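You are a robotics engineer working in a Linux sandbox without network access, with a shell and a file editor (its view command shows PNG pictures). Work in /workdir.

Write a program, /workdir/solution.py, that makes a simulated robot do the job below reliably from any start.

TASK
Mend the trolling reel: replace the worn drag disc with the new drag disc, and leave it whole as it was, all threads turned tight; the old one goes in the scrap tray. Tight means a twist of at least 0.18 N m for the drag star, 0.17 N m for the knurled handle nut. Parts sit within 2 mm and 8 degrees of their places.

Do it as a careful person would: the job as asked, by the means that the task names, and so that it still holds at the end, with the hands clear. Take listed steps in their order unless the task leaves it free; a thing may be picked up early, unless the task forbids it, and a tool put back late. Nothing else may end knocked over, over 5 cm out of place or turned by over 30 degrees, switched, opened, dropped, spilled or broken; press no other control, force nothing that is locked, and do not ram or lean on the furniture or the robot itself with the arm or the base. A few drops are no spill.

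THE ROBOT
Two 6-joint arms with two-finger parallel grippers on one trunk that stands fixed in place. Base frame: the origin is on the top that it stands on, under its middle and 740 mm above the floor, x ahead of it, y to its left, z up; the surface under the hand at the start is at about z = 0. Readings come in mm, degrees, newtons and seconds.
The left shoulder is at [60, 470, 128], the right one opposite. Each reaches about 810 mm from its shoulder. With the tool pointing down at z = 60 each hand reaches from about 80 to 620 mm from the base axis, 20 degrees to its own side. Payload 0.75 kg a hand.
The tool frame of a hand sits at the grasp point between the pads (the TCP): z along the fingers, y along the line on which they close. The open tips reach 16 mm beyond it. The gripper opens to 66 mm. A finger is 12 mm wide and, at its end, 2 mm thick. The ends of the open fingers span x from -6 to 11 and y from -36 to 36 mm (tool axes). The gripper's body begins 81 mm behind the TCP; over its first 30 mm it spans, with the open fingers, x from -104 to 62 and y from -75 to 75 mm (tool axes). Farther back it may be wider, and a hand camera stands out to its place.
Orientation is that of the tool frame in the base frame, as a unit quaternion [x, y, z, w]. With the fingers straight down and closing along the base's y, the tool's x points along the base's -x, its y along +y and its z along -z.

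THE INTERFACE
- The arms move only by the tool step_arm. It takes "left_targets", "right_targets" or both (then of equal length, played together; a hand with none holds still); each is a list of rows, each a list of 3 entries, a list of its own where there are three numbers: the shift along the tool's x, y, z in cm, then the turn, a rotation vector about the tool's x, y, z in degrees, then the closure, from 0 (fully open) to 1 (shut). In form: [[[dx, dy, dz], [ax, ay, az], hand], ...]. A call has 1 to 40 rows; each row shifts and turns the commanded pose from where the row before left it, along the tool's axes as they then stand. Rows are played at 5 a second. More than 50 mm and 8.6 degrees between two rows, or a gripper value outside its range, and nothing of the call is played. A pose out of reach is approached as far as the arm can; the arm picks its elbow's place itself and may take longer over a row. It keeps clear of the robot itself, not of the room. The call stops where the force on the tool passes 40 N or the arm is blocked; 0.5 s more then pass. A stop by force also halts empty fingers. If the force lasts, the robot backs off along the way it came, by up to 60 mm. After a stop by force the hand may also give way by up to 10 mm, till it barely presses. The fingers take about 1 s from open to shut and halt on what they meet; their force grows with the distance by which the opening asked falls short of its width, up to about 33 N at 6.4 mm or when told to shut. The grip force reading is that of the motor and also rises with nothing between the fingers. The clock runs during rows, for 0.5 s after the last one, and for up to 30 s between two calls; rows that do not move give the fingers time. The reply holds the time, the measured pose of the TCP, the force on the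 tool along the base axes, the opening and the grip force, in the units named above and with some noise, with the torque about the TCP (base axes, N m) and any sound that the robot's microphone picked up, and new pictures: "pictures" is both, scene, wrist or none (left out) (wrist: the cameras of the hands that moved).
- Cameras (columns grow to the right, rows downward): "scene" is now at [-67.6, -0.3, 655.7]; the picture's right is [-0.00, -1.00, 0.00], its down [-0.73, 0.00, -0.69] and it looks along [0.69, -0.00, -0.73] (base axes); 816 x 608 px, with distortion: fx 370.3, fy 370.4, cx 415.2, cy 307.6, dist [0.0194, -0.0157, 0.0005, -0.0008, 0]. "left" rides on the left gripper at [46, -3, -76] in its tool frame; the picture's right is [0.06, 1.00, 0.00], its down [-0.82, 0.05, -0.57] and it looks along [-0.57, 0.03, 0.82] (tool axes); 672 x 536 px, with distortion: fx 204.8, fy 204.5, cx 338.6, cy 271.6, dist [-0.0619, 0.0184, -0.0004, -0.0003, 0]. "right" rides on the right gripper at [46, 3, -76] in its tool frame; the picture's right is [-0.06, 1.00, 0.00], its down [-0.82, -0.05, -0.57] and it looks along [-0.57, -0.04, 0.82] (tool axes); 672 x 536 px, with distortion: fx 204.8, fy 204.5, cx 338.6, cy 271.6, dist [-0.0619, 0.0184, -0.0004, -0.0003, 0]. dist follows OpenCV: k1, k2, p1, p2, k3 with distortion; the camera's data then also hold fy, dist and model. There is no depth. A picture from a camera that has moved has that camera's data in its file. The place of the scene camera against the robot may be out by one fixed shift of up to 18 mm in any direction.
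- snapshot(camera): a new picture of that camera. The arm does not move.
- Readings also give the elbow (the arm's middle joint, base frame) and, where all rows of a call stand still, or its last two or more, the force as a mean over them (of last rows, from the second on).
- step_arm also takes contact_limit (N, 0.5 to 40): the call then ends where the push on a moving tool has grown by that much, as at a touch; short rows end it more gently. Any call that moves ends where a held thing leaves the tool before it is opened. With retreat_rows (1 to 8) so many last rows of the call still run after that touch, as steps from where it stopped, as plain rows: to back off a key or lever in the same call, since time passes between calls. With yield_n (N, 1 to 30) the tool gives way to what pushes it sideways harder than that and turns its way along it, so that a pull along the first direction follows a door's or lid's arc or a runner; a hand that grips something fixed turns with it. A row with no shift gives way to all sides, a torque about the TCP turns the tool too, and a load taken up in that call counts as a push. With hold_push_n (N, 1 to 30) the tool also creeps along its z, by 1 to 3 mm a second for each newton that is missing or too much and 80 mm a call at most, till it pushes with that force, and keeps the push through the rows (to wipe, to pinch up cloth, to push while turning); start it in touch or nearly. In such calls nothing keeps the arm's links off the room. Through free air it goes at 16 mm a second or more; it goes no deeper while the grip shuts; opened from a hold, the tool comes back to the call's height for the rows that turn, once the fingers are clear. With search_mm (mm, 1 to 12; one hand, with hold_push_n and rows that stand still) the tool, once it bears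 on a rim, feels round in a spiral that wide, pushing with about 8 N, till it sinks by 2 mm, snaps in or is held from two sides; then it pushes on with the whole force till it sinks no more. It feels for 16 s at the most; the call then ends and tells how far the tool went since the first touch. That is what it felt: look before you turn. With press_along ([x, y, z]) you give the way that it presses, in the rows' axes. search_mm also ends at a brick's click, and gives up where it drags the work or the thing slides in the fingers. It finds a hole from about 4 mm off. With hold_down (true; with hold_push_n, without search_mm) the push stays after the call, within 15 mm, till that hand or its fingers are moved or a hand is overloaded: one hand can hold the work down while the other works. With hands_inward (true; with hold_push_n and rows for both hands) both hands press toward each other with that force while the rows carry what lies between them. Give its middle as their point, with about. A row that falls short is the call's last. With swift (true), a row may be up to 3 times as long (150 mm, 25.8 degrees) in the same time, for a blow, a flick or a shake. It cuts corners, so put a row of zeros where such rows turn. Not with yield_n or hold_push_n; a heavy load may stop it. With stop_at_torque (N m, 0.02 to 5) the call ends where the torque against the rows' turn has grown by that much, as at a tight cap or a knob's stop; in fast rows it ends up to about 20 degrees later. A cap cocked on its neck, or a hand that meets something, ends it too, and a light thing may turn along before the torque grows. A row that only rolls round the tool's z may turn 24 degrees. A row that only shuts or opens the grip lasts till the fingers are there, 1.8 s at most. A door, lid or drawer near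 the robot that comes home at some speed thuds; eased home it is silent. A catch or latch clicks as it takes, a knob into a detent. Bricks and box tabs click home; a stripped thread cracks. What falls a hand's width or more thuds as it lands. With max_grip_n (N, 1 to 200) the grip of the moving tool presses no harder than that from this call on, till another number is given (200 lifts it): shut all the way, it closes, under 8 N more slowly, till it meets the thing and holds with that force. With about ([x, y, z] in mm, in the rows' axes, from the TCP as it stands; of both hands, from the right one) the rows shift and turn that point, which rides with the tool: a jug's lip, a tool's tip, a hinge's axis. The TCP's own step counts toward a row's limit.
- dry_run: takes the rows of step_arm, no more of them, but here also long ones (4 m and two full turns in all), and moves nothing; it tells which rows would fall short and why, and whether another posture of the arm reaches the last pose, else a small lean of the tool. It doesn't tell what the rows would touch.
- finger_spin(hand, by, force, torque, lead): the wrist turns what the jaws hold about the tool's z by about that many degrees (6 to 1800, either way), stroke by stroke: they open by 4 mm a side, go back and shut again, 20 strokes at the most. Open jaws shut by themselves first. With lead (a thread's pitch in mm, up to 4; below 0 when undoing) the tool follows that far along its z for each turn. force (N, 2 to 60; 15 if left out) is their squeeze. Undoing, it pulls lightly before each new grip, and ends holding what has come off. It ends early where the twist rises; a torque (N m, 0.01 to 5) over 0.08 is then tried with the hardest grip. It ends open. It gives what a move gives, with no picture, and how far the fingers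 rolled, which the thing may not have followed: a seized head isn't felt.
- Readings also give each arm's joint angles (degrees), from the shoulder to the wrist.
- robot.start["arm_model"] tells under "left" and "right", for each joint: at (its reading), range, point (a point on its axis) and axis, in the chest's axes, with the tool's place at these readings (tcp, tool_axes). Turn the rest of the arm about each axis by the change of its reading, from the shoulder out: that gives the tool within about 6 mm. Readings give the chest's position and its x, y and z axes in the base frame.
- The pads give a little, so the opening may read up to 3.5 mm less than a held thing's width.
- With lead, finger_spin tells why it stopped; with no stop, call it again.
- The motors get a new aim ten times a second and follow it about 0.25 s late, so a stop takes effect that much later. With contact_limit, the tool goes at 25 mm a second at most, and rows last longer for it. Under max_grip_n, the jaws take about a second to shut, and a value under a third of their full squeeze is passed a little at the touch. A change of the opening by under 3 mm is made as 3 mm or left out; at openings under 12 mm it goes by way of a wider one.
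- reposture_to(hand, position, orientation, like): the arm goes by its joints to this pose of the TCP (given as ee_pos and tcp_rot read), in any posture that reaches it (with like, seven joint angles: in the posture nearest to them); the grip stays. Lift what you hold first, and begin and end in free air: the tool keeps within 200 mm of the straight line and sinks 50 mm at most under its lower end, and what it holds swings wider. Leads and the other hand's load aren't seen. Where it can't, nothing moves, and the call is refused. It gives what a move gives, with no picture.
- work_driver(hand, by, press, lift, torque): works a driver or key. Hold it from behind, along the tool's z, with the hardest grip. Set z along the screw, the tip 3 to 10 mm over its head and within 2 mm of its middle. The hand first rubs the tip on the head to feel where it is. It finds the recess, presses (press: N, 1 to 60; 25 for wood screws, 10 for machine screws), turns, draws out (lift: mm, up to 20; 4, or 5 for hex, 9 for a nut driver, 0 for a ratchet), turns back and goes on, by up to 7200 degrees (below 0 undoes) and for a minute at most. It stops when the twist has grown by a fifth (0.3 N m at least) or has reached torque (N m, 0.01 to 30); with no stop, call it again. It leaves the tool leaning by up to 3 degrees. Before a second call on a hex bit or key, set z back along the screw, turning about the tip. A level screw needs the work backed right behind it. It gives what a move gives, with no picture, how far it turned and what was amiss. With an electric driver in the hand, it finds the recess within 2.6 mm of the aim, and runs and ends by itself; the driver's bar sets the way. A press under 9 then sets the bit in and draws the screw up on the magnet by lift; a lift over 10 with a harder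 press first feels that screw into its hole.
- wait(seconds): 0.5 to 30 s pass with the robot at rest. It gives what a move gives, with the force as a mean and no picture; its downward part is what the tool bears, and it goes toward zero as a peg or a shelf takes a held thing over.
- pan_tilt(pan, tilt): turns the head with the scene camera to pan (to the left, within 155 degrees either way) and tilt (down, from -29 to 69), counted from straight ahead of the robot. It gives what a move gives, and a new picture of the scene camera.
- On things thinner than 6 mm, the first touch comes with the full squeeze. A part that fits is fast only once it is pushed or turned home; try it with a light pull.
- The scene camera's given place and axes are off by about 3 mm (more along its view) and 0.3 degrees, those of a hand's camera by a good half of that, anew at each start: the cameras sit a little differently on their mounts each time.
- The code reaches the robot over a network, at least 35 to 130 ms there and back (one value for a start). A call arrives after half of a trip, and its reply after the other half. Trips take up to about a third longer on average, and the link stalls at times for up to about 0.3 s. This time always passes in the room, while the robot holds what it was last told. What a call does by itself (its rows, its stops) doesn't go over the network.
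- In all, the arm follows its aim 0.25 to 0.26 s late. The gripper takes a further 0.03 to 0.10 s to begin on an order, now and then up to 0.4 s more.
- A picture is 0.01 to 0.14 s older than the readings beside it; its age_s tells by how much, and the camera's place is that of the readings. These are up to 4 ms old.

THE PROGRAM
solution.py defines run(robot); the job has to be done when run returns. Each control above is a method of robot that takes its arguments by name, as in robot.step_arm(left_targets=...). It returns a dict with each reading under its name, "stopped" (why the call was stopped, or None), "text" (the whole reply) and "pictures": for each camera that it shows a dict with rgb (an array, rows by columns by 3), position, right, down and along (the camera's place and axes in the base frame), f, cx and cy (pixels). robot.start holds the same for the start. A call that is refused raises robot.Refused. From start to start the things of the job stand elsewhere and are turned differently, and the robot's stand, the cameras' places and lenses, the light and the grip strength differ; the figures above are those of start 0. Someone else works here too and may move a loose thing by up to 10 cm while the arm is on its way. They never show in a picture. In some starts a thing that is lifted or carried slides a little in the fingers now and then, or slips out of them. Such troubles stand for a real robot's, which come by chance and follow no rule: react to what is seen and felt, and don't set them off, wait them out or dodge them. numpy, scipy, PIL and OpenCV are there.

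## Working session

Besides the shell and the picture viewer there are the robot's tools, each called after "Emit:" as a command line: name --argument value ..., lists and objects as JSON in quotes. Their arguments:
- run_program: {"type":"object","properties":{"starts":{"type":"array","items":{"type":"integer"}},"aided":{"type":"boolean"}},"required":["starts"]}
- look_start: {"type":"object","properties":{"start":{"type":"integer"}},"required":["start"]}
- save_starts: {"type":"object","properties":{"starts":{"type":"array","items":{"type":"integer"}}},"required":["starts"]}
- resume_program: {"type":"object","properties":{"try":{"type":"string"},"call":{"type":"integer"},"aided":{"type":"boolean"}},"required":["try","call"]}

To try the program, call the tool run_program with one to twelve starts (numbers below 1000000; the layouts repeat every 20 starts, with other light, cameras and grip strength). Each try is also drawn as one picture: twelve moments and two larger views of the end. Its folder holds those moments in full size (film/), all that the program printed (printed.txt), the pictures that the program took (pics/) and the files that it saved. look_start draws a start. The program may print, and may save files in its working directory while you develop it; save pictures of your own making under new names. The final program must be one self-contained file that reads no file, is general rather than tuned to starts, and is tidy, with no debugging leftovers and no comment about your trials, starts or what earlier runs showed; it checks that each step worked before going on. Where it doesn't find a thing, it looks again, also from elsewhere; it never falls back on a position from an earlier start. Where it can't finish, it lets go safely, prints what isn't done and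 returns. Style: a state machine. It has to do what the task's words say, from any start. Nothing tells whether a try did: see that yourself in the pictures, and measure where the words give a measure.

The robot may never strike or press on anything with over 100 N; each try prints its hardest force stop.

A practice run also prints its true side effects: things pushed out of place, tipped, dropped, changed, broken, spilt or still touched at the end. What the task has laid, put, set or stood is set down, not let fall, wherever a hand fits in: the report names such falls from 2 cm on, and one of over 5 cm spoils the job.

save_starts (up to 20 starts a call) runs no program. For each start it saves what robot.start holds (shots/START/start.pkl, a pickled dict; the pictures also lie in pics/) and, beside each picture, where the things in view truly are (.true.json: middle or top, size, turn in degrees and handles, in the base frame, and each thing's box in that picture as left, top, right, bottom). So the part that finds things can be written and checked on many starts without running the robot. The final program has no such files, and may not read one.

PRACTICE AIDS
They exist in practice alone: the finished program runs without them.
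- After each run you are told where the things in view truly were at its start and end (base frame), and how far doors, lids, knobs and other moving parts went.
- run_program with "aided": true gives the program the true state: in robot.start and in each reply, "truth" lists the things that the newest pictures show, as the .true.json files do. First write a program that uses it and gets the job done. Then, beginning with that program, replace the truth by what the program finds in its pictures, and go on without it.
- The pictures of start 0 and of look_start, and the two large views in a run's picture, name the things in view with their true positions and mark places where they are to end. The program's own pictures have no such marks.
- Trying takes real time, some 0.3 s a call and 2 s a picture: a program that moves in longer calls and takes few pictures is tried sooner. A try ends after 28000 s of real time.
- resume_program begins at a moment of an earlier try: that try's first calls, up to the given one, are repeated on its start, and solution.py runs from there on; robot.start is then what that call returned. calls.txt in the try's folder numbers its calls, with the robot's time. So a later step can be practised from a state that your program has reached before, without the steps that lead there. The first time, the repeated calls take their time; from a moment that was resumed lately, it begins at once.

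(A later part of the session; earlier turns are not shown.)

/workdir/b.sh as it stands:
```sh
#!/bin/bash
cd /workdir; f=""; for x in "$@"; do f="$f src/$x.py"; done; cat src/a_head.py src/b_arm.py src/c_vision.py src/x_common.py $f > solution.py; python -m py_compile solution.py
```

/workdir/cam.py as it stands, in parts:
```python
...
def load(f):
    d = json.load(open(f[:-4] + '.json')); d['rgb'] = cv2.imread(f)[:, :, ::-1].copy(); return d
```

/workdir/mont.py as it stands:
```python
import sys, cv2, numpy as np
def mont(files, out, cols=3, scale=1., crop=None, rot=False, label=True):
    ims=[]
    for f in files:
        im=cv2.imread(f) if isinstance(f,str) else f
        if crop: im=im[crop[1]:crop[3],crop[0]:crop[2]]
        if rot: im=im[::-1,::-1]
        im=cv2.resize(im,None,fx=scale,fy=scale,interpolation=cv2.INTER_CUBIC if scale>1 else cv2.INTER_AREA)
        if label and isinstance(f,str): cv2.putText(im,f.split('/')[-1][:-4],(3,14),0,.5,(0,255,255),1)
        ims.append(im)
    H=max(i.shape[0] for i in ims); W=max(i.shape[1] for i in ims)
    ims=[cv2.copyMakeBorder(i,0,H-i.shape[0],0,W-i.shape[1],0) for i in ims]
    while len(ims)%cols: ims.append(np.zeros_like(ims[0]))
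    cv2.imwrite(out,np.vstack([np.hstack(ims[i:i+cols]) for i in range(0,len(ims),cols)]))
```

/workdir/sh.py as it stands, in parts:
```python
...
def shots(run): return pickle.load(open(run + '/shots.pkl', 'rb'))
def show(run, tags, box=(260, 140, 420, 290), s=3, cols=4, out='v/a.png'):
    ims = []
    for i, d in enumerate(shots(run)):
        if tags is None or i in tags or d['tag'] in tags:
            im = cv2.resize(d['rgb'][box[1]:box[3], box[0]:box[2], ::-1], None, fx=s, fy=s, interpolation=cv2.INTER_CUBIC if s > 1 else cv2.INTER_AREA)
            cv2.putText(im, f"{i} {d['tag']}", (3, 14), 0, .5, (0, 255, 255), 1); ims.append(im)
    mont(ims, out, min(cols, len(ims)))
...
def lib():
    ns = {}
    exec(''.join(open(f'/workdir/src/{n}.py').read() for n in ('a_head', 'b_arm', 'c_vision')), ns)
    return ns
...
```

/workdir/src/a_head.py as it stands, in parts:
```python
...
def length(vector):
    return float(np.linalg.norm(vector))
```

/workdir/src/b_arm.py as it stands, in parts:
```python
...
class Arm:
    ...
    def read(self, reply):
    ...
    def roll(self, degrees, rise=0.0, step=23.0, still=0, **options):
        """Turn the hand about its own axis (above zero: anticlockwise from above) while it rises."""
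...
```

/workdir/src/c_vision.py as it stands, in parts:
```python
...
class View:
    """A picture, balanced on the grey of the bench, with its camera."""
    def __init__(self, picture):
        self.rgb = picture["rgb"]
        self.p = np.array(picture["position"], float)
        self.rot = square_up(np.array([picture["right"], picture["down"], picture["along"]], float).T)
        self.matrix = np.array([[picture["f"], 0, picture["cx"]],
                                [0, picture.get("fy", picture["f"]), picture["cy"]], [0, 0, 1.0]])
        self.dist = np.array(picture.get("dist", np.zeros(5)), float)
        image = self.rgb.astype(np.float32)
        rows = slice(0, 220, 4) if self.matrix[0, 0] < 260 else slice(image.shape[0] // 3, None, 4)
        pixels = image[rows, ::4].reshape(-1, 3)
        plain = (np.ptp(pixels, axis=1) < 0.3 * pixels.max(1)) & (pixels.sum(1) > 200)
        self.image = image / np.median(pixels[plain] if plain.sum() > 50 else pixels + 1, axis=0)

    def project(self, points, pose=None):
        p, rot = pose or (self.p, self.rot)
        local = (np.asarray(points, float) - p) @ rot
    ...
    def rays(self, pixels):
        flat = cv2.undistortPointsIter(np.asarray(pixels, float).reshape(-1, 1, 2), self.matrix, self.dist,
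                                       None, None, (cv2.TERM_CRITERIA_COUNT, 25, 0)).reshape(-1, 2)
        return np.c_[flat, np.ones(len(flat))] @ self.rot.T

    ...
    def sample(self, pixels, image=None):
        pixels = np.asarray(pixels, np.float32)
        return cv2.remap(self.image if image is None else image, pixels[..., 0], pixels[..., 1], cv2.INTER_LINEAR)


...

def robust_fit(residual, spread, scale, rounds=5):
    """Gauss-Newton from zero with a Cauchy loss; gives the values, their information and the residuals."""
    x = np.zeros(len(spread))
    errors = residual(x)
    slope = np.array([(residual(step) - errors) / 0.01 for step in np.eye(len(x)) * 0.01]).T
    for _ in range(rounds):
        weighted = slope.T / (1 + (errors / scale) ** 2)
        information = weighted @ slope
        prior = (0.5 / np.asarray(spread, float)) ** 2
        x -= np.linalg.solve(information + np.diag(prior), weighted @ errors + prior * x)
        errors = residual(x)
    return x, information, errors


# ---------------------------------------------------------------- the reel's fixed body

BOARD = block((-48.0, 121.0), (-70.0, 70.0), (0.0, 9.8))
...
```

```bash
cd /workdir && grep -v "text:" runs/009_start0/log.txt | sed -E 's/ t [0-9.]+ / /; s/ yaw -?[0-9.]+ w [0-9.]+//; s/ tw .*//' | cut -c1-130
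```

```text
  look plate hover innov [-0.06  0.24 -0.17] [-0.03 -0.09  0.03] sd [0.43 0.53 0.37 0.2  0.15 0.19]
  look plate near innov [-0.    0.06  0.07] [-0.01 -0.02  0.03] sd [0.17 0.22 0.25 0.13 0.1  0.13]
plate at err [-0.62  0.54 -0.71] tilt [-0.24  0.05] f [-4.3  4.  -0.6]
plate shut err [ 0.27  0.18 -1.36] tilt [0.03 0.19] f [-2.06  2.54  0.41]
   truth pressure plate [300.0, 200.0, 108.0] [38.0, 36.0, 12.0] yaw -90.0 tilt 0 [102.0, 114.0]
   truth worn drag disc [300.0, 200.0, 99.0] [38.0, 36.0, 6.0] yaw -90.0 tilt 0 [96.0, 102.0]
plate off [0. 0. 0.] err [ 0.    0.23 -0.6 ] tilt [-0.26  0.39] f [ 6.  -6.7  1. ]
   down 157 err [ 0.82 -1.29  0.34] tilt [ 0.19 -0.31] f [ 7.59 -7.7   1.98]
   down 150 err [ 0.47 -0.96 -0.5 ] tilt [-0.1  -0.01] f [ 0.74 -1.42  4.07]
   down 143 err [ 0.14 -0.07  0.88] tilt [0.08 0.1 ] f [ 2.85 -3.1   3.76]
   down 136 err [ 0.02 -0.2  -0.24] tilt [ 0.09 -0.02] f [-0.49 -0.71  4.37]
   down 129 err [ 0.03 -0.06 -0.31] tilt [ 0.08 -0.01] f [ 0.37 -0.27  4.55]
   down 122 err [ 0.25  0.06 -0.28] tilt [ 0.12 -0.02] f [ 0.53 -0.41  4.39]
   down 115 err [ 0.19  0.05 -0.3 ] tilt [ 0.22 -0.16] f [ 1.28 -0.75  3.54]
   down 108 err [-0.44 -0.3  -0.76] tilt [ 0.03 -0.23] f [ 0.72 -1.23  3.3 ]
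   down 102 err [0.02 0.42 0.27] tilt [0.07 0.01] f [ 0.87 -0.72  3.57]
   truth pressure plate [300.0, 200.0, 110.0] [38.0, 36.0, 12.0] yaw -90.0 tilt 0 [104.0, 116.0]
plate off [1.2 0.  0. ] err [ 1.27 -0.21  0.64] tilt [ 0.15 -0.08] f [-2.   1.8 -5.5]
   down 157 err [ 1.24 -1.53 -0.43] tilt [-0.11 -0.2 ] f [ 1.01 -1.08  3.93]
   down 150 err [ 1.87 -0.17  0.57] tilt [0.2 0. ] f [ 3.77 -3.84  3.24]
   down 143 err [ 0.06 -0.24 -0.35] tilt [-0.34  0.1 ] f [-0.23  0.49  5.06]
   down 136 err [ 0.   -0.31 -0.1 ] tilt [-0.34 -0.02] f [-0.94 -1.12  4.74]
   down 129 err [-0.04 -0.12  0.52] tilt [-0.24 -0.12] f [0.48 0.04 4.41]
   down 122 err [-0.   -0.08 -0.13] tilt [-0.22 -0.13] f [ 0.39 -0.79  4.2 ]
   down 115 err [ 0.27 -0.03 -0.21] tilt [-0.21 -0.12] f [ 0.48 -0.51  4.39]
   down 108 err [0.39 0.03 0.2 ] tilt [-0.22 -0.11] f [ 0.22 -0.77  4.46]
   down 102 err [-0.06 -0.41 -0.42] tilt [0.02 0.07] f [1.57 0.35 3.03]
   truth pressure plate [300.0, 200.0, 109.0] [38.0, 36.0, 12.0] yaw -91.0 tilt 0 [103.0, 115.0]
plate off [0.  1.5 0. ] err [ 0.09  1.71 -0.29] tilt [-0.01  0.02] f [ 0.1 -1.   3. ]
   down 157 err [ 0.6   1.22 -1.31] tilt [-0.03  0.07] f [ 1.77 -1.48  3.54]
   down 150 err [-0.04  1.53  0.46] tilt [-0.11 -0.11] f [ 3.92 -4.67  2.76]
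   down 143 err [-0.63  0.72  0.64] tilt [ 0.08 -0.02] f [ 1.61 -0.79  4.14]
   down 136 err [-0.29  0.56  0.42] tilt [-0.13 -0.31] f [ 0.22 -2.27  3.86]
   down 129 err [-0.53  0.59  1.28] tilt [ 0.14 -0.37] f [ 2.6  -1.59  4.13]
   down 122 err [-0.33  0.45  1.14] tilt [ 0.11 -0.27] f [ 0.29 -2.73  4.37]
   down 115 err [-0.13  0.51  1.54] tilt [ 0.22 -0.39] f [ 1.46 -3.32  4.19]
   down 108 err [-0.19  0.55  2.  ] tilt [ 0.23 -0.4 ] f [ 1.84 -2.46  4.02]
   down 102 err [-0.02  0.6   2.04] tilt [ 0.52 -0.5 ] f [ 1.82 -2.62  4.19]
   truth pressure plate [300.0, 200.0, 111.0] [38.0, 36.0, 12.0] yaw -91.0 tilt 1 [105.0, 118.0]
plate off [-2.5  0.   0. ] err [-2.67  0.3  -0.62] tilt [0.06 0.11] f [ 5.3 -5.9  2.5]
   down 157 err [-2.45  0.07  0.33] tilt [ 0.2  -0.09] f [ 0.8  -1.2   3.79]
   down 150 err [-2.64 -0.62  0.25] tilt [ 0.02 -0.18] f [ 0.66 -1.11  4.02]
   down 143 err [-1.47 -0.07  0.53] tilt [ 0.32 -0.03] f [ 2.58 -1.34  4.09]
   down 136 err [-1.14  0.    1.37] tilt [ 0.45 -0.19] f [ 1.95 -1.6   4.2 ]
   down 129 err [-0.91  0.14 -0.05] tilt [ 0.31 -0.02] f [ 1.19 -0.02  2.25]
   down 122 err [-0.85  0.16  1.82] tilt [ 0.48 -0.29] f [ 3.82 -1.94  4.54]
   down 115 err [-1.    0.12  1.53] tilt [ 0.53 -0.35] f [ 3.21 -1.26  4.71]
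   down 108 err [-0.65  0.    2.22] tilt [ 0.56 -0.37] f [ 3.03 -1.26  4.52]
   down 102 err [-0.73  0.26  3.09] tilt [ 0.51 -0.33] f [ 3.83 -1.74  4.51]
   truth pressure plate [300.0, 200.0, 112.0] [38.0, 36.0, 12.0] yaw -91.0 tilt 1 [106.0, 119.0]
lifted p [300.52 200.73 203.79] tilt [-0.09  0.2 ] f [-1.3 -0.8 -7. ]
  look plate up innov [-0.17  0.14  0.44] [-0.06 -0.09 -0.06] sd [0.44 0.55 0.5  0.2  0.16 0.19]
   truth pressure plate [302.0, 201.0, 189.0] [38.0, 36.0, 12.0] yaw -91.0 tilt 0 [183.0, 195.0]
  look plate up0 innov [-0.23 -0.    0.6 ] [ 0.01 -0.07  0.02] sd [0.47 0.56 0.49 0.2  0.16 0.2 ]
  look plate over FAILED
above err [-0.61  1.67 10.47] tilt [ 0.31 -0.73] f [-0.1  2.6 -1.1]
touch err [-1.8   4.33  8.37] tilt [ 0.1  -0.23] f [-0.4  2.9 -2.8]
open err [-1.78  4.13  8.45] tilt [ 0.04 -0.23] f [-1.47  1.72 -2.12]
   truth pressure plate [169.0, 294.0, 6.0] [38.0, 36.0, 12.0] yaw -91.0 tilt 0 [0.0, 12.0]
left err [ 0.16 -1.55  0.82] tilt [ 0.09 -0.44] f [ 0.6  0.8 -5.7]
bias change [ 0.03 -0.13 -0.06  0.2  -0.2  -0.37]
  look worn hover innov [-0.33  0.25 -0.3 ] [-0.02 -0.11  0.01] sd [0.41 0.54 0.35 0.2  0.14 0.19]
  look worn near innov [-0.07  0.04 -0.2 ] [-0.02 -0.   -0.14] sd [0.15 0.2  0.23 0.13 0.09 0.12]
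worn at err [-0.1  -0.02 -0.05] tilt [-0.02 -0.02] f [-4.8  3.2  0. ]
worn shut err [ 0.39  0.18 -0.08] tilt [0.11 0.02] f [-3.48  2.5   0.19]
   truth pressure plate [169.0, 294.0, 6.0] [38.0, 36.0, 12.0] yaw -91.0 tilt 0 [0.0, 12.0]
   truth worn drag disc [300.0, 200.0, 99.0] [38.0, 36.0, 6.0] yaw -91.0 tilt 0 [96.0, 102.0]
worn off [0. 0. 0.] err [ 0.04 -0.17 -0.33] tilt [-0.04 -0.01] f [ 6.2 -7.   1.9]
   down 157 err [ 0.3   0.11 -0.99] tilt [ 0.23 -0.09] f [ 1.55 -0.48  4.3 ]
   down 150 err [ 0.24 -0.83 -0.83] tilt [ 0.01 -0.23] f [ 0.72 -1.07  4.58]
   down 143 err [ 0.28  0.   -0.13] tilt [0.02 0.16] f [ 1.41 -1.17  6.45]
   down 136 err [ 0.12 -0.48 -0.24] tilt [-0.14  0.06] f [ 0.9  -0.96  4.12]
   down 129 err [-0.15  0.11 -0.86] tilt [-0.01 -0.09] f [ 1.69 -1.79  3.9 ]
   down 122 err [ 0.22 -0.39 -0.47] tilt [ 0.04 -0.15] f [ 0.81 -1.08  3.71]
   down 115 err [-0.07  0.18 -0.23] tilt [ 0.12 -0.24] f [ 0.95 -1.05  4.43]
   down 108 err [-0.35  0.14  0.1 ] tilt [0.37 0.06] f [ 2.57 -0.69  4.6 ]
   down 101 err [-0.14  0.    0.11] tilt [ 0.17 -0.09] f [ 1.   -1.56  4.11]
   down 96 err [-0.09  0.2   0.34] tilt [ 0.17 -0.1 ] f [ 0.55 -1.59  4.02]
   truth worn drag disc [300.0, 200.0, 100.0] [38.0, 36.0, 6.0] yaw -91.0 tilt 0 [97.0, 103.0]
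worn off [1.2 0.  0. ] err [ 1.   -0.06  0.29] tilt [0.05 0.02] f [ 3.7 -2.7  2.2]
   down 157 err [ 1.78 -0.23 -0.61] tilt [-0.21 -0.07] f [ 0.81 -1.78  3.77]
   down 150 err [ 0.76 -0.5  -1.15] tilt [-0.21  0.28] f [ 1.57 -0.58  4.82]
   down 143 err [ 0.47 -0.55 -0.12] tilt [-0.11  0.01] f [ 3.97 -5.66  4.31]
   down 136 err [ 0.63 -0.01  0.03] tilt [-0.04 -0.07] f [-0.96 -1.7   5.12]
   down 129 err [ 0.65 -0.05 -0.05] tilt [ 0.1  -0.22] f [ 0.85 -1.02  4.43]
   down 122 err [0.8  0.02 0.4 ] tilt [-0.01 -0.09] f [ 0.07 -0.39  4.76]
   down 115 err [0.89 0.08 0.31] tilt [-0.01 -0.08] f [ 0.4  -0.69  4.35]
   down 108 err [0.79 0.01 0.39] tilt [-0.01 -0.11] f [ 0.2  -0.46  4.75]
   down 101 err [0.85 0.1  0.43] tilt [ 0.12 -0.24] f [ 0.99 -0.89  3.92]
   down 96 err [0.82 0.42 1.42] tilt [ 0.06 -0.15] f [ 0.84 -0.74  4.15]
   truth worn drag disc [300.0, 200.0, 101.0] [38.0, 36.0, 6.0] yaw -91.0 tilt 0 [98.0, 104.0]
worn off [ 0.  -1.5  0. ] err [ 0.27 -1.99 -2.  ] tilt [-0.26  0.18] f [-5.7  4.1 -3. ]
   down 157 err [ 0.43 -1.87  1.81] tilt [ 0.22 -0.34] f [ 7.47 -8.19  2.54]
   down 150 err [ 0.43 -1.83  1.24] tilt [ 0.06 -0.12] f [ 0.79 -0.95  3.87]
   down 143 err [ 0.07 -0.93  0.28] tilt [ 0.09 -0.03] f [ 0.65 -1.43  4.34]
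   down 136 err [-0.05 -0.59  1.11] tilt [0.23 0.04] f [1.94 0.54 4.56]
   down 129 err [ 0.13 -0.5   1.35] tilt [0.01 0.14] f [ 0.52 -0.39  4.82]
   down 122 err [-0.1  -0.43  1.92] tilt [0.06 0.02] f [1.86 0.1  4.5 ]
   down 115 err [ 0.05 -0.51  1.33] tilt [0.07 0.  ] f [ 1.79 -0.1   5.26]
   down 108 err [ 0.07 -0.36  1.83] tilt [0.05 0.01] f [1.93 0.12 4.76]
   down 101 err [ 0.09 -0.32  1.61] tilt [ 0.1  -0.03] f [ 2.14 -0.18  4.76]
   down 96 err [ 0.01 -0.28  2.91] tilt [ 0.31 -0.11] f [ 2.38 -0.46  4.59]
   truth worn drag disc [300.0, 200.0, 102.0] [38.0, 36.0, 6.0] yaw -91.0 tilt 0 [99.0, 105.0]
worn off [-2.5  0.   0. ] err [-2.3   0.12  0.19] tilt [-0.11 -0.2 ] f [3.  0.8 3.7]
   down 157 err [-2.43 -0.43 -0.01] tilt [-0.05  0.11] f [ 1.66 -0.75  3.79]
   down 150 err [-1.72 -0.42  0.53] tilt [0.06 0.05] f [ 0.51 -1.74  4.65]
   down 143 err [-0.9  -0.11  0.99] tilt [0.26 0.08] f [ 1.89 -1.23  4.73]
   down 136 err [-0.54  0.06  1.74] tilt [0.41 0.02] f [ 2.71 -1.07  4.49]
   down 129 err [-0.48  0.05  2.03] tilt [ 0.69 -0.26] f [ 3.44 -1.72  5.13]
   down 122 err [-0.45  0.    1.88] tilt [ 0.7  -0.28] f [ 3.25 -1.49  5.28]
   down 115 err [-0.32 -0.01  2.97] tilt [ 0.71 -0.28] f [ 3.55 -1.55  4.89]
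   down 108 err [-0.41  0.38  2.97] tilt [ 0.7  -0.25] f [ 3.23 -1.26  4.9 ]
   down 101 err [-0.53  0.12  3.31] tilt [ 0.68 -0.26] f [ 3.3  -1.28  4.73]
   down 96 err [-0.24  0.42  3.06] tilt [ 0.69 -0.27] f [ 3.29 -1.63  4.83]
   truth worn drag disc [299.0, 200.0, 102.0] [38.0, 36.0, 6.0] yaw -91.0 tilt 0 [99.0, 105.0]
lifted p [300.11 200.56 199.14] tilt [0.32 0.04] f [-1.  -1.  -5.6]
  look worn up innov [-0.45  0.27  0.41] [-0.07 -0.08 -0.07] sd [0.43 0.54 0.55 0.2  0.15 0.19]
   truth worn drag disc [301.0, 201.0, 185.0] [38.0, 36.0, 6.0] yaw -91.0 tilt 0 [182.0, 188.0]
  look worn up0 innov [-0.43  0.42  0.42] [-0.07 -0.15 -0.07] sd [0.46 0.58 0.57 0.21 0.16 0.2 ]
  look worn over innov [-0.81 -6.6   9.2 ] [ 2.03 -0.29  0.08] sd [1.03 0.58 1.06 0.22 0.24 0.14]
above err [-1.62 -4.56 11.65] tilt [0.5  0.31] f [-4.5 -1.   0.9]
touch err [-2.24 -4.51  9.54] tilt [0.42 0.33] f [ 1.8 -0.1 -3. ]
open err [-2.42 -4.38  9.65] tilt [0.37 0.38] f [ 1.03  1.07 -2.29]
   truth worn drag disc [326.0, 443.0, 3.0] [38.0, 36.0, 6.0] yaw -91.0 tilt 0 [0.0, 6.0]
left err [-0.71  0.72  0.28] tilt [-0.08  0.2 ] f [-1.3 -0.2 -6.2]
bias change [ 0.01 -0.1   0.06 -0.24  0.13  0.22]
CKPT bare call 459
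```

```bash
cd /workdir && python -c "
from sh import *
r='runs/009_start0'
show(r,['v0','v2','v3','v11','v13','v15'],box=(130,40,560,330),s=1.15,cols=3)
show(r,['plate up0','plate down','worn up0','worn down'],box=(260,150,420,300),s=2.3,cols=4,out='v/b.png')
mont([cv2.imread('v/a.png'),cv2.imread('v/b.png')],'v/c.png',1)
im=cv2.imread('v/c.png'); cv2.imwrite('v/c.png',im[:1015])
"
```

```text
(no output)
```

View /workdir/v/c.png

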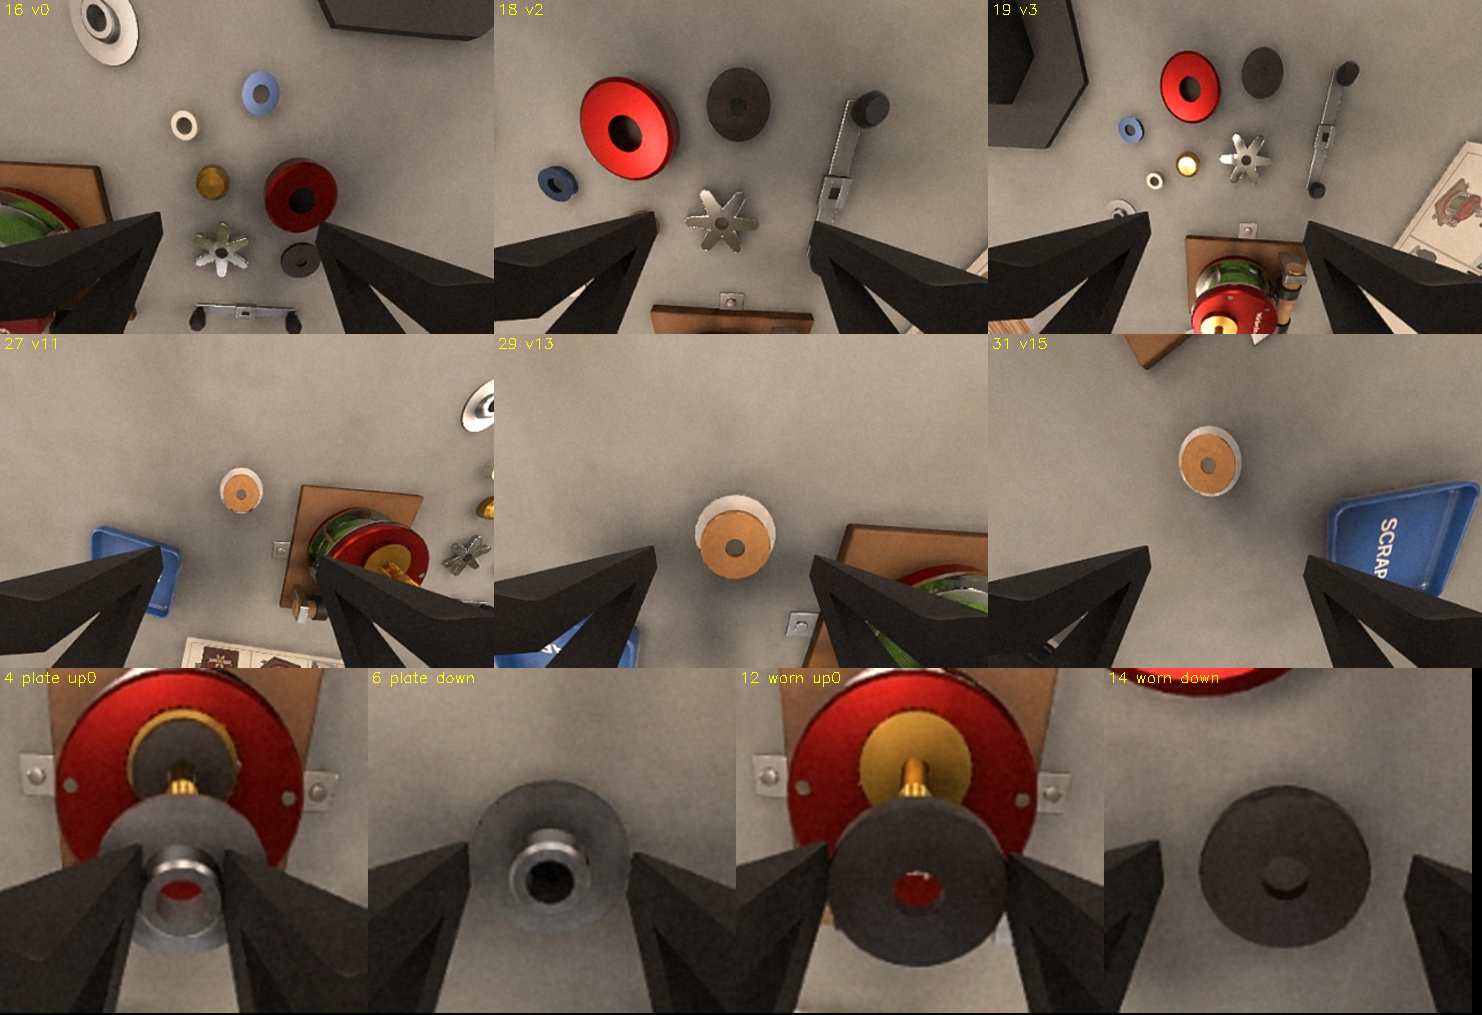

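```bash
cd /workdir && python -c "
from sh import *
S=shots('runs/009_start0')
d=S[28]; print(d['tag'],d['width'],d['mount'])
a=cv2.resize(d['rgb'][205:265,230:290,::-1],None,fx=8,fy=8,interpolation=cv2.INTER_CUBIC)
b=cv2.resize(d['rgb'][205:265,385:445,::-1],None,fx=8,fy=8,interpolation=cv2.INTER_CUBIC)
c=cv2.resize(d['rgb'][:,:,::-1],None,fx=480/536,fy=480/536)
mont([np.hstack([(255*(x/255.)**.6).astype(np.uint8) for x in (a,b,c)])],'v/a.png',1)
"
```

```text
v12 65.7 (array([ 46.65797651,  -2.96477426, -75.06896747]), array([[ 0.06005113, -0.81594442, -0.57500309],
       [ 0.998193  ,  0.0478488 ,  0.03634878],
       [-0.00214537, -0.57614685,  0.81734338]]))
```

View /workdir/v/a.png

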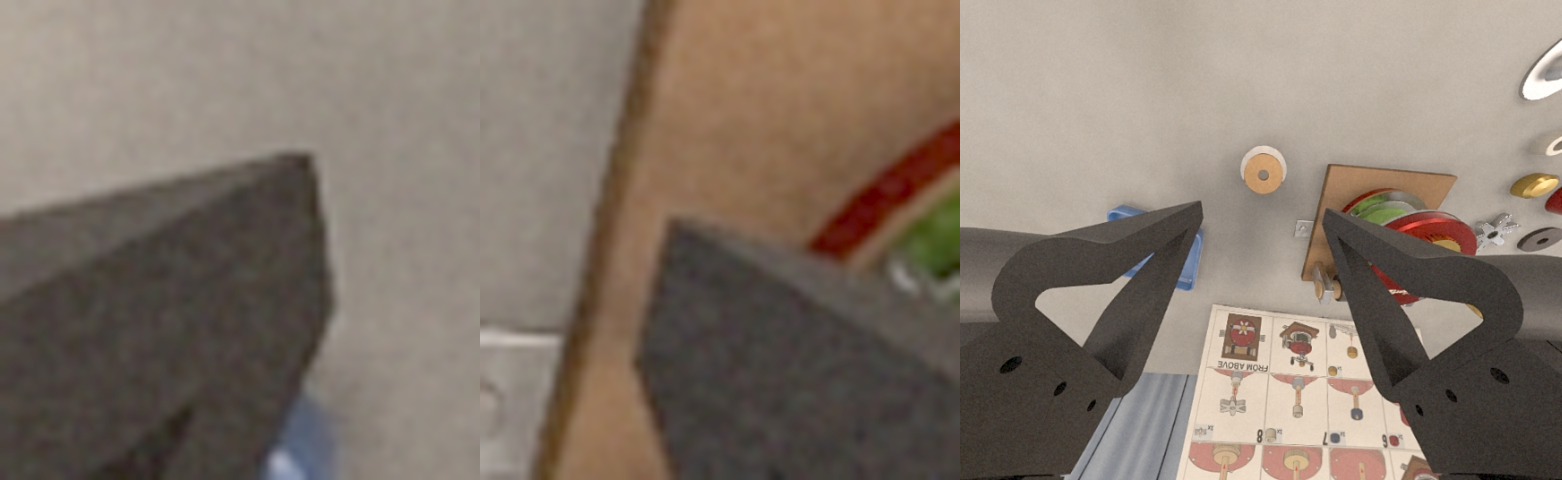

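```bash
cd /workdir && cat > an5.py <<'E'
from sh import *
L=lib(); View=L['View']; Rotation=L['Rotation']
np.set_printoptions(precision=2,suppress=True,linewidth=200)
def local_view(st,side):
    v=View(st['pictures'][side]); R=Rotation.from_quat(st[side+'_tcp_rot']).as_matrix(); p=np.array(st[side+'_ee_pos'])
    v.p,v.rot=R.T@(v.p-p),R.T@v.rot
    return v
def line_fit(v,a,b,reach=7):
    a,b=np.array(a,float),np.array(b,float)
    for reach in (reach,3):
        n=np.array([b[1]-a[1],a[0]-b[0]]);n/=np.linalg.norm(n)
        px=a+(b-a)*np.linspace(0,1,30)[:,None]; st=np.arange(-reach,reach+.01,.25)
        pr=v.sample(px[:,None]+n*st[None,:,None]).max(-1)
        g=abs(pr[:,4:]-pr[:,:-4]); k=g.argmax(1)
        q=px+n*st[k+2][:,None]
        l=cv2.fitLine(q.astype(np.float32),cv2.DIST_HUBER,0,.01,.01).ravel()
        a,b=[l[2:]+l[:2]*((x-l[2:])@l[:2]) for x in (a,b)]
    return np.cross([*a,1],[*b,1])
def meet(l,m): x=np.cross(l,m); return x[:2]/x[2]
d=shots('runs/009_start0')[28]; v0=View(d); v0.p,v0.rot=d['mount']
def on_y(v,px,y): r=v.rays([px])[0]; return v.p+r*(y-v.p[1])/r[1]
G={k:on_y(v0,px,-33) for k,px in dict(C=(238,230.5),A=(268.5,223.5),B=(271.5,243),D=(259,264.5)).items()}
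print(G)
res=[]
for s in range(20):
    st=pickle.load(open(f'shots/{s}/start.pkl','rb'))
    for side in ('left','right'):
        v=local_view(st,side); w=st[side+'_gripper_width']; out=[]
        for sg in (1,-1):
            P={k:v.project(p*[1,sg,1]) for k,p in G.items()}
            f=lambda a,b,u,t:(P[a]+(P[b]-P[a])*u,P[a]+(P[b]-P[a])*t)
            l1=line_fit(v,*f('C','A',0,.8));l2=line_fit(v,*f('A','B',.25,.75));l3=line_fit(v,*f('B','D',.25,1.3))
            out.append([meet(l1,l2),meet(l2,l3)])
        row=[]
        for j in (0,1):
            r0,r1=v.rays([out[0][j],out[1][j]])
            t=np.linalg.lstsq(np.c_[-r0,r1],[0,w,0],rcond=None)[0]
            row+=list(v.p+(r0*t[0]+r1*t[1])/2)
        res.append(row); 
        if s<3: print(s,side,w,v.p,np.array(row))
res=np.array(res); print(np.median(res,0),res.std(0)); print(np.median(res[::2],0),np.median(res[1::2],0)); print(np.sort(res[:,2]))
E
python an5.py
```

```text
{'C': array([ 18.74, -33.  , -15.46]), 'A': array([  8.93, -33.  ,  14.54]), 'B': array([ -1.42, -33.  ,  15.01]), 'D': array([ -1.34, -33.  ,  -4.48])}
0 left 66.0 [ 46.15  -2.19 -75.09] [ 8.64  0.4  15.14 -1.65  0.59 14.93]
0 right 66.0 [ 45.62   1.06 -76.48] [ 7.61 -2.08 16.59 -5.56 -2.62 15.79]
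1 left 66.0 [ 46.1   -2.69 -75.1 ] [ 8.93  0.51 17.71 -1.53  0.67 17.78]
1 right 66.0 [ 47.41   1.66 -76.17] [10.6  -0.53 19.43  0.3  -1.   18.65]
2 left 65.9 [ 46.24  -2.83 -75.09] [ 6.9   0.84 16.64 -3.33  0.92 16.6 ]
2 right 65.9 [ 46.8    4.02 -76.07] [11.25  3.52 14.18 -1.68  4.01 13.26]
[ 8.34 -0.31 17.49 -2.09 -0.32 16.79] [ 3.55  3.18  7.85  4.52  1.61 12.49]
[ 8.02 -0.33 17.48 -2.41 -0.41 16.74] [ 8.74 -0.2  17.72 -1.51 -0.14 17.14]
[ 3.05 12.49 14.13 14.18 15.12 15.14 15.39 15.55 15.89 16.07 16.13 16.46 16.51 16.59 16.64 16.71 16.71 17.15 17.35 17.38 17.6  17.69 17.71 17.71 17.85 18.06 18.07 18.29 18.43 18.46 18.55 18.65 18.69
 18.98 19.06 19.13 19.43 19.57 19.63 63.97]
```

```bash
cd /workdir && cat >> sh.py <<'E'
def rect(v, c, z, half, res=.2, gamma=.7, grid=5):
    hx, hy = half
    xs = np.arange(-hx, hx, res); ys = np.arange(-hy, hy, res)
    P = np.stack([*np.meshgrid(c[0] + xs, c[1] - ys), np.full((len(ys), len(xs)), z)], -1)
    im = cv2.remap(v.rgb[:, :, ::-1].copy(), *v.project(P).astype(np.float32).transpose(2, 0, 1), cv2.INTER_CUBIC)
    im = (255 * (im / 255.) ** gamma).astype(np.uint8)
    if grid:
        for gx in range(-int(hx // grid) * grid, int(hx) + 1, grid):
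            for gy in range(-int(hy // grid) * grid, int(hy) + 1, grid):
                cv2.circle(im, (int((gx + hx) / res), int((gy + hy) / res)), 2 if gx == 0 or gy == 0 else 1, (0, 255, 0), -1)
    return im
E
python -c "
from sh import *
L=lib(); View=L['View']
S=shots('runs/007_start0')
a=rect(View(S[30]),(322,368),12,(36,36),.13)
b=rect(View(S[22]),(400,398),10,(20,70),.2)
c=rect(View(S[15]),(300,200),152,(20,70),.2)
d=rect(View(S[23]),(300,200),143,(36,36),.13)
mont([np.hstack([cv2.copyMakeBorder(x,0,700-x.shape[0],0,0,0) for x in (a,b,c,d)])],'v/a.png',1)
"
```

```text
(no output)
```

View /workdir/v/a.png

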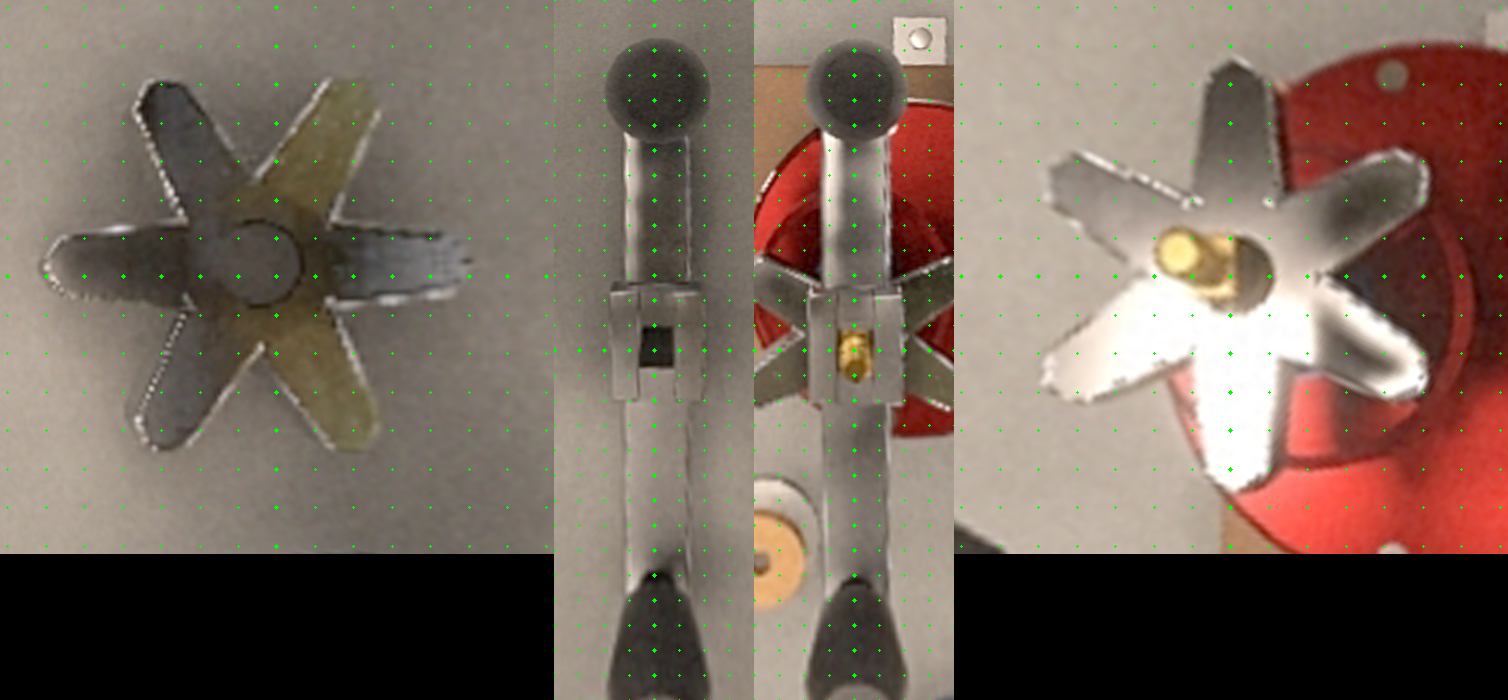

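```bash
cd /workdir && cat > an6.py <<'E'
exec(open('an5.py').read().split("d=shots(")[0])
normals=[]
for run,i in (('runs/008_start0',6),('runs/008_start0',22),('runs/009_start0',6),('runs/008_start0',14),('runs/009_start0',28)):
    d=shots(run)[i]; v=View(d); v.p,v.rot=d['mount']; w=d['width']
    for sg in (-1,1):
        A=v.project([8.7,sg*w/2,15.3]); B=v.project([-1.6,sg*w/2,15.1])
        slope=np.interp(w,[33,66],[.37,.29])+.06*(sg>0)*2
        l=line_fit(v,A+[sg*4,4*slope],A+[sg*40,40*slope],6)
        pts=[np.array([x,-(l[0]*x+l[2])/l[1]]) for x in (A[0],A[0]+sg*40)]
        r=v.rays(pts); n=np.cross(*r); n/=np.linalg.norm(n); normals.append(n*[1,sg,1])
        D=v.project([-1.6,sg*w/2,-30]); l=line_fit(v,B+(D-B)*.1,B+(D-B)*.9,8)
        pts=[np.array([-(l[1]*y+l[2])/l[0],y]) for y in (B[1],D[1])]; r=v.rays(pts)
        print(w,sg,[ (v.p+x*(sg*w/2-v.p[1])/x[1]).round(1) for x in r])
u,s,vt=np.linalg.svd(np.array(normals)); print(s,vt[2], np.array(normals)@vt[2])
E
python an6.py
```

```text
33.7 -1 [array([ -1.5, -16.8,  14.9]), array([ -1.6, -16.8, -30. ])]
33.7 1 [array([-1.5, 16.8, 14.9]), array([ -5. ,  16.8, -26.9])]
65.7 -1 [array([ -0.9, -32.8,  13.7]), array([ -7.5, -32.8, -24.3])]
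65.7 1 [array([-1.6, 32.8, 15. ]), array([ -8.2,  32.8, -24. ])]
33.7 -1 [array([ -1.3, -16.8,  14.5]), array([ -1.2, -16.8, -30.4])]
33.7 1 [array([-1.8, 16.8, 15.4]), array([ -4.6,  16.8, -27.2])]
39.9 -1 [array([ -0.9, -19.9,  13.9]), array([ -3.6, -19.9, -28.1])]
39.9 1 [array([-1.8, 20. , 15.5]), array([ -5.9,  20. , -26.1])]
65.7 -1 [array([ -1.1, -32.8,  14.1]), array([ -7.1, -32.8, -24.6])]
65.7 1 [array([-1.6, 32.8, 15.2]), array([ -7.9,  32.8, -24.3])]
[3.16 0.14 0.02] [-0.27 -0.16  0.95] [ 0.01 -0.   -0.    0.01  0.01  0.   -0.    0.   -0.01 -0.02]
```

```bash
cd /workdir && python - <<'E'
s=open('src/c_vision.py').read()
s=s.replace('''def robust_fit(residual, spread, scale, rounds=5):
    """Gauss-Newton from zero with a Cauchy loss; gives the values, their information and the residuals."""
    x = np.zeros(len(spread))
    errors = residual(x)
    slope = np.array([(residual(step) - errors) / 0.01 for step in np.eye(len(x)) * 0.01]).T
''','''def sharpest_edges(view, pixels, normals, reach, rising=False):
    """Along each normal, where the picture changes most: offsets in pixels, and how much it changes there."""
    steps = np.arange(-reach - 1.25, reach + 1.3, 0.5)
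    across = pixels[:, None] + normals[:, None] * steps[None, :, None]
    along = normals[:, None, ::-1] * [1, -1]
    profile = sum(view.sample(across + k * along) for k in (-1, 0, 1)) / 3
    profile = np.sqrt(np.minimum(profile, 1.6) + 0.05)
    change = profile[:, 3:] - profile[:, :-3]
    change = np.maximum(change.mean(-1), 0) if rising else np.sqrt((change ** 2).mean(-1))
    middles = steps[1:-2] + 0.25
    peaks = (change[:, 1:-1] >= change[:, :-2]) & (change[:, 1:-1] >= change[:, 2:])
    best = (peaks * np.sqrt(change[:, 1:-1]) * np.exp(-0.5 * (middles[1:-1] / reach) ** 2)).argmax(1)
    each = np.arange(len(pixels))
    before, at, after = (change[each, best + k] for k in range(3))
    between = np.clip((after - before) / np.maximum(4 * (2 * at - before - after), 1e-6), -0.25, 0.25)
    return middles[best + 1] + between, at * peaks[each, best]


def trace(corners, gap, closed=True, margin=0.0):
    """Points along a chain of corners, and the direction of the chain at each."""
    corners = np.asarray(corners, float)
    points, directions = [], []
    for a, b in zip(corners, np.roll(corners, -1, 0) if closed else corners[1:]):
        span = length(b - a)
        n = max(1, round((span - 2 * margin) / gap))
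        points += [a + (b - a) * (margin + (span - 2 * margin) * (i + 0.5) / n) / span for i in range(n)]
        directions += [(b - a) / span] * n
    return np.hstack([points, directions])


def traced_edges(view, chain, pose=None):
    pixels = view.project(chain[:, :3], pose)
    along = view.project(chain[:, :3] + 0.05 * chain[:, 3:], pose) - pixels
    return chain[:, :3], pixels, np.c_[along[:, 1], -along[:, 0]] / (np.linalg.norm(along, axis=1)[:, None] + 1e-12)


def robust_fit(residual, spread, scale, x=None, rounds=5):
    """Gauss-Newton with a Cauchy loss and a pull to zero; gives the values, their information and the residuals."""
    x = np.zeros(len(spread)) if x is None else x.copy()
    errors = residual(x)
    slope = np.array([(residual(x + step) - errors) / 0.01 for step in np.eye(len(x)) * 0.01]).T
''')
s=s.replace('''        self.image = image / np.median(pixels[plain] if plain.sum() > 50 else pixels + 1, axis=0)
''','''        self.image = image / np.median(pixels[plain] if plain.sum() > 50 else pixels + 1, axis=0)
        self.free = np.zeros(image.shape[:2], np.float32)
        self.free[3:-3, 3:-3] = 1
''')
s=s.replace('''# ---------------------------------------------------------------- the reel's fixed body
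''','''# ---------------------------------------------------------------- the fingers, as their camera sees them

FINGER = np.array([[16.6, 4.8, -11.2], [8.3, 0.0, 17.3], [-2.1, 0.0, 17.0], [-5.2, 0.0, -3.0]])


def finger_corners(width, side):
    return (FINGER + [0, width / 2, 0]) * [1, side, 1]


def hide_fingers(view, mount, width):
    """Marks the part of a hand camera's picture that the gripper takes up."""
    rows, columns = view.free.shape
    mask = np.zeros((rows, columns), np.uint8)
    for side in (-1, 1):
        c, a, b, d = view.project(finger_corners(width, side), mount)
        shoulder = a + (c - a) * (254 - a[1]) / (c[1] - a[1])
        heel = b + (d - b) * 12 - [side * 25, 0]
        border = columns * (side > 0)
        cv2.fillPoly(mask, [np.round([shoulder, a, b, heel, (border, heel[1]), (border, 250)]).astype(np.int32)], 1)
    view.free[cv2.dilate(mask, np.ones((7, 7), np.uint8)) > 0] = 0


def camera_shift(view, mount, width):
    """How far the camera sits from its nominal mount, by the outline of the open fingers; or None."""
    chain = np.vstack([trace(finger_corners(width, side)[::-side], 0.8, False, 1.5) for side in (-1, 1)])
    shift = np.zeros(3)
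    for reach in (12, 6, 3, 2):
        points, pixels, normals = traced_edges(view, chain, (mount[0] + shift, mount[1]))
        offsets, change = sharpest_edges(view, pixels, normals, reach, rising=True)
        edges = pixels + normals * offsets[:, None]
        good = (change > 0.03) & (view.sample((edges - 2.5 * normals)[None])[0].max(1) < 0.65)
        if good.mean() < 0.6:
            return None

        def residual(x):
            return ((view.project(points, (mount[0] + x, mount[1])) - edges) * normals).sum(1)[good]

        shift, _, errors = robust_fit(residual, [3, 3, 3], reach / 4, shift)
    return shift if np.median(abs(errors)) < 0.3 else None


# ---------------------------------------------------------------- the reel's fixed body
''')
open('src/c_vision.py','w').write(s)
E
cat > an7.py <<'E'
exec(open('an5.py').read().split("def line_fit")[0])
V=[]
for s in range(20):
    st=pickle.load(open(f'shots/{s}/start.pkl','rb'))
    for side in ('left','right'):
        v=local_view(st,side); w=st[side+'_gripper_width']
        V.append((v,w,L['camera_shift'](v,(v.p,v.rot),w)))
R=np.array([x[2] for x in V if x[2] is not None]); print(len(R),R.mean(0),R.std(0), [i for i,x in enumerate(V) if x[2] is None])
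# mean residual along the chain
E=[]
for v,w,sh in V:
    if sh is None: continue
    chain=np.vstack([L['trace'](L['finger_corners'](w,side)[::-side],.8,False,1.5) for side in (-1,1)])
    _,px,n=L['traced_edges'](v,chain,(v.p+sh,v.rot)); E.append(L['sharpest_edges'](v,px,n,2,True)[0])
print(np.median(E,0))
for run in ('runs/009_start0','runs/008_start0'):
  for d in shots(run):
    if d['width']>65:
        v=View(d); v.rot=d['mount'][1]; print(d['tag'], L['camera_shift'](v,(V[0][0].p,V[0][0].rot),66.), d['mount'][0]-V[0][0].p)
E
python an7.py
```

```text
38 [0.31 0.17 0.92] [1.5  1.34 1.7 ] [7, 36]
[-0.47 -0.44 -0.41 -0.42 -0.37 -0.33 -0.31 -0.28 -0.17 -0.11 -0.11 -0.08 -0.03 -0.   -0.    0.01  0.06  0.1   0.13  0.15  0.18  0.24  0.25  0.25  0.29  0.33  0.34  0.34  0.34  0.23  0.2   0.14  0.03
 -0.03  0.17  0.19  0.21  0.25  0.31  0.33  0.32  0.37  0.39 -0.19 -0.19 -0.2  -0.15 -0.16 -0.12 -0.15 -0.16 -0.16 -0.13 -0.1  -0.13 -0.12 -0.1  -0.07 -0.11 -0.09 -0.06 -0.03 -0.04 -0.05 -0.04 -0.03
 -0.02 -0.06 -0.06 -0.07 -0.08 -0.1  -0.11 -0.11 -0.11 -0.11 -0.11 -0.14 -0.16 -0.18 -0.2  -0.21 -0.18 -0.2  -0.2  -0.2  -0.21  0.31  0.29  0.25  0.22  0.18  0.18  0.17  0.15  0.15  0.05  0.12  0.18
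  0.18  0.14  0.14  0.15  0.2   0.17  0.13  0.12  0.08  0.07  0.03  0.02  0.01 -0.03 -0.06 -0.1  -0.11 -0.13 -0.17 -0.24 -0.31 -0.33 -0.36 -0.41 -0.45 -0.48 -0.52 -0.56 -0.6  -0.66 -0.64]
v0 [-0.06 -0.46  2.23] [ 0.51 -0.78  0.02]
v1 [ 1.88  0.93 -2.46] [ 0.51 -0.78  0.02]
v2 [ 0.   -0.43  2.03] [ 0.51 -0.78  0.02]
v3 [-0.07 -0.45  2.23] [ 0.51 -0.78  0.02]
v4 [-0.11 -0.5   2.15] [ 0.51 -0.78  0.02]
v5 [ 0.01 -0.48  1.99] [ 0.51 -0.78  0.02]
v6 [-0.04 -0.51  2.13] [ 0.51 -0.78  0.02]
v7 None [ 0.51 -0.78  0.02]
v8 [-0.08 -0.48  2.25] [ 0.51 -0.78  0.02]
v9 [-0.03 -0.49  2.31] [ 0.51 -0.78  0.02]
v10 [-0.07 -0.48  2.25] [ 0.51 -0.78  0.02]
v11 [-0.05 -0.48  2.18] [ 0.51 -0.78  0.02]
v12 [-0.03 -0.46  2.06] [ 0.51 -0.78  0.02]
v13 [-0.06 -0.48  2.09] [ 0.51 -0.78  0.02]
v14 [-0.05 -0.46  2.22] [ 0.51 -0.78  0.02]
v15 [-0.07 -0.48  2.21] [ 0.51 -0.78  0.02]
cover hover [-0.09 -0.48  2.32] [ 0.56 -0.79 -0.03]
cover near [ 0.01 -0.45  2.37] [ 0.52 -0.79  0.11]
cover down [-0.07 -0.48  2.15] [ 0.51 -0.78  0.16]
cover left [-0.03 -0.49  2.13] [ 0.51 -0.78  0.16]
end [-0.08 -0.48  2.28] [ 0.49 -0.78  0.23]
end2 [-0.11 -0.45  2.41] [ 0.51 -0.8   0.24]
end3 [-0.03 -0.49  2.14] [ 0.51 -0.8   0.24]
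```

```bash
cd /workdir && cat > an7.py <<'E'
exec(open('an5.py').read().split("def line_fit")[0])
from scipy.optimize import least_squares
V=[]
for s in range(20):
    st=pickle.load(open(f'shots/{s}/start.pkl','rb'))
    for side in ('left','right'):
        v=local_view(st,side); V.append((v,st[side+'_gripper_width']))
def chain(w): return np.vstack([L['trace'](L['finger_corners'](w,side)[::-side],.8,False,1.5) for side in (-1,1)])
F0=L['FINGER'].copy(); F0[:,2]-=1.1; F0[1:3,2]=16; L['FINGER']=F0
for it in range(2):
    obs=[]
    for v,w in V:
        sh=L['camera_shift'](v,(v.p,v.rot),w)
        if sh is None: continue
        _,px,n=L['traced_edges'](v,chain(w),(v.p+sh,v.rot)); o,c=L['sharpest_edges'](v,px,n,2,True)
        obs.append((v,w,sh,px+n*o[:,None],n,(abs(o)<1.2)&(c>.03)))
    F0=L['FINGER'].copy(); N=len(chain(66))
    # fixed parametrisation of the chain points
    def pts(F,w):
        out=[]
        for side in (-1,1):
            c0=((F0+[0,w/2,0])*[1,side,1])[::-side]; c=((F+[0,w/2,0])*[1,side,1])[::-side]
            for i in range(3):
                t=L['trace'](c0[i:i+2],.8,False,1.5)[:,:3]; f=np.linalg.norm(t-c0[i],axis=1)/np.linalg.norm(c0[i+1]-c0[i])
                out.append(c[i]+f[:,None]*(c[i+1]-c[i]))
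        return np.vstack(out)
    def mk(x): F=F0.copy(); F[:,0]+=x[:4]; F[2,1]+=x[4]; return F
    def res(x):
        P=pts(mk(x),66.)
        r=[((v.project(P,(v.p+sh+x[5+3*i:8+3*i],v.rot))-e)*n).sum(1)*g for i,(v,w,sh,e,n,g) in enumerate(obs)]
        return np.concatenate(r+[(np.array([o[2] for o in obs])+x[5:].reshape(-1,3)).ravel()*.2])
    r=least_squares(res,np.zeros(5+3*len(obs)),loss='soft_l1',f_scale=.3,max_nfev=8)
    L['FINGER']=mk(r.x); S=np.array([o[2] for o in obs])+r.x[5:].reshape(-1,3)
    print(len(obs),L['FINGER'].tolist(),S.mean(0),S.std(0),np.median(abs(r.fun)))
print(np.median(r.fun[:N*len(obs)].reshape(len(obs),-1),0)[::3])
E
python an7.py
```

```text
37 [[15.808578381927253, 4.8, -12.299999999999999], [7.984221261670301, 0.0, 16.0], [-2.096471702133132, -0.0971338922132327, 16.0], [-5.630394529357011, 0.0, -4.1]] [-0.1   0.16 -0.44] [1.47 1.35 1.65] 0.11085677131585533
38 [[15.93086118999174, 4.8, -12.299999999999999], [8.134241830651325, 0.0, 16.0], [-1.9194288888590207, -0.09718880445171328, 16.0], [-5.489381905566406, 0.0, -4.1]] [-0.1   0.16 -0.43] [1.55 1.32 1.64] 0.10348781270749356
[-0.01 -0.01 -0.02 -0.11 -0.09 -0.04 -0.09 -0.1  -0.06 -0.04  0.   -0.08 -0.08 -0.01 -0.02 -0.01 -0.01  0.    0.    0.    0.    0.01  0.01  0.01  0.01 -0.01  0.02  0.02 -0.    0.06  0.05  0.01  0.19
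  0.09  0.    0.01  0.01  0.02  0.04  0.04  0.08  0.08  0.11]
```

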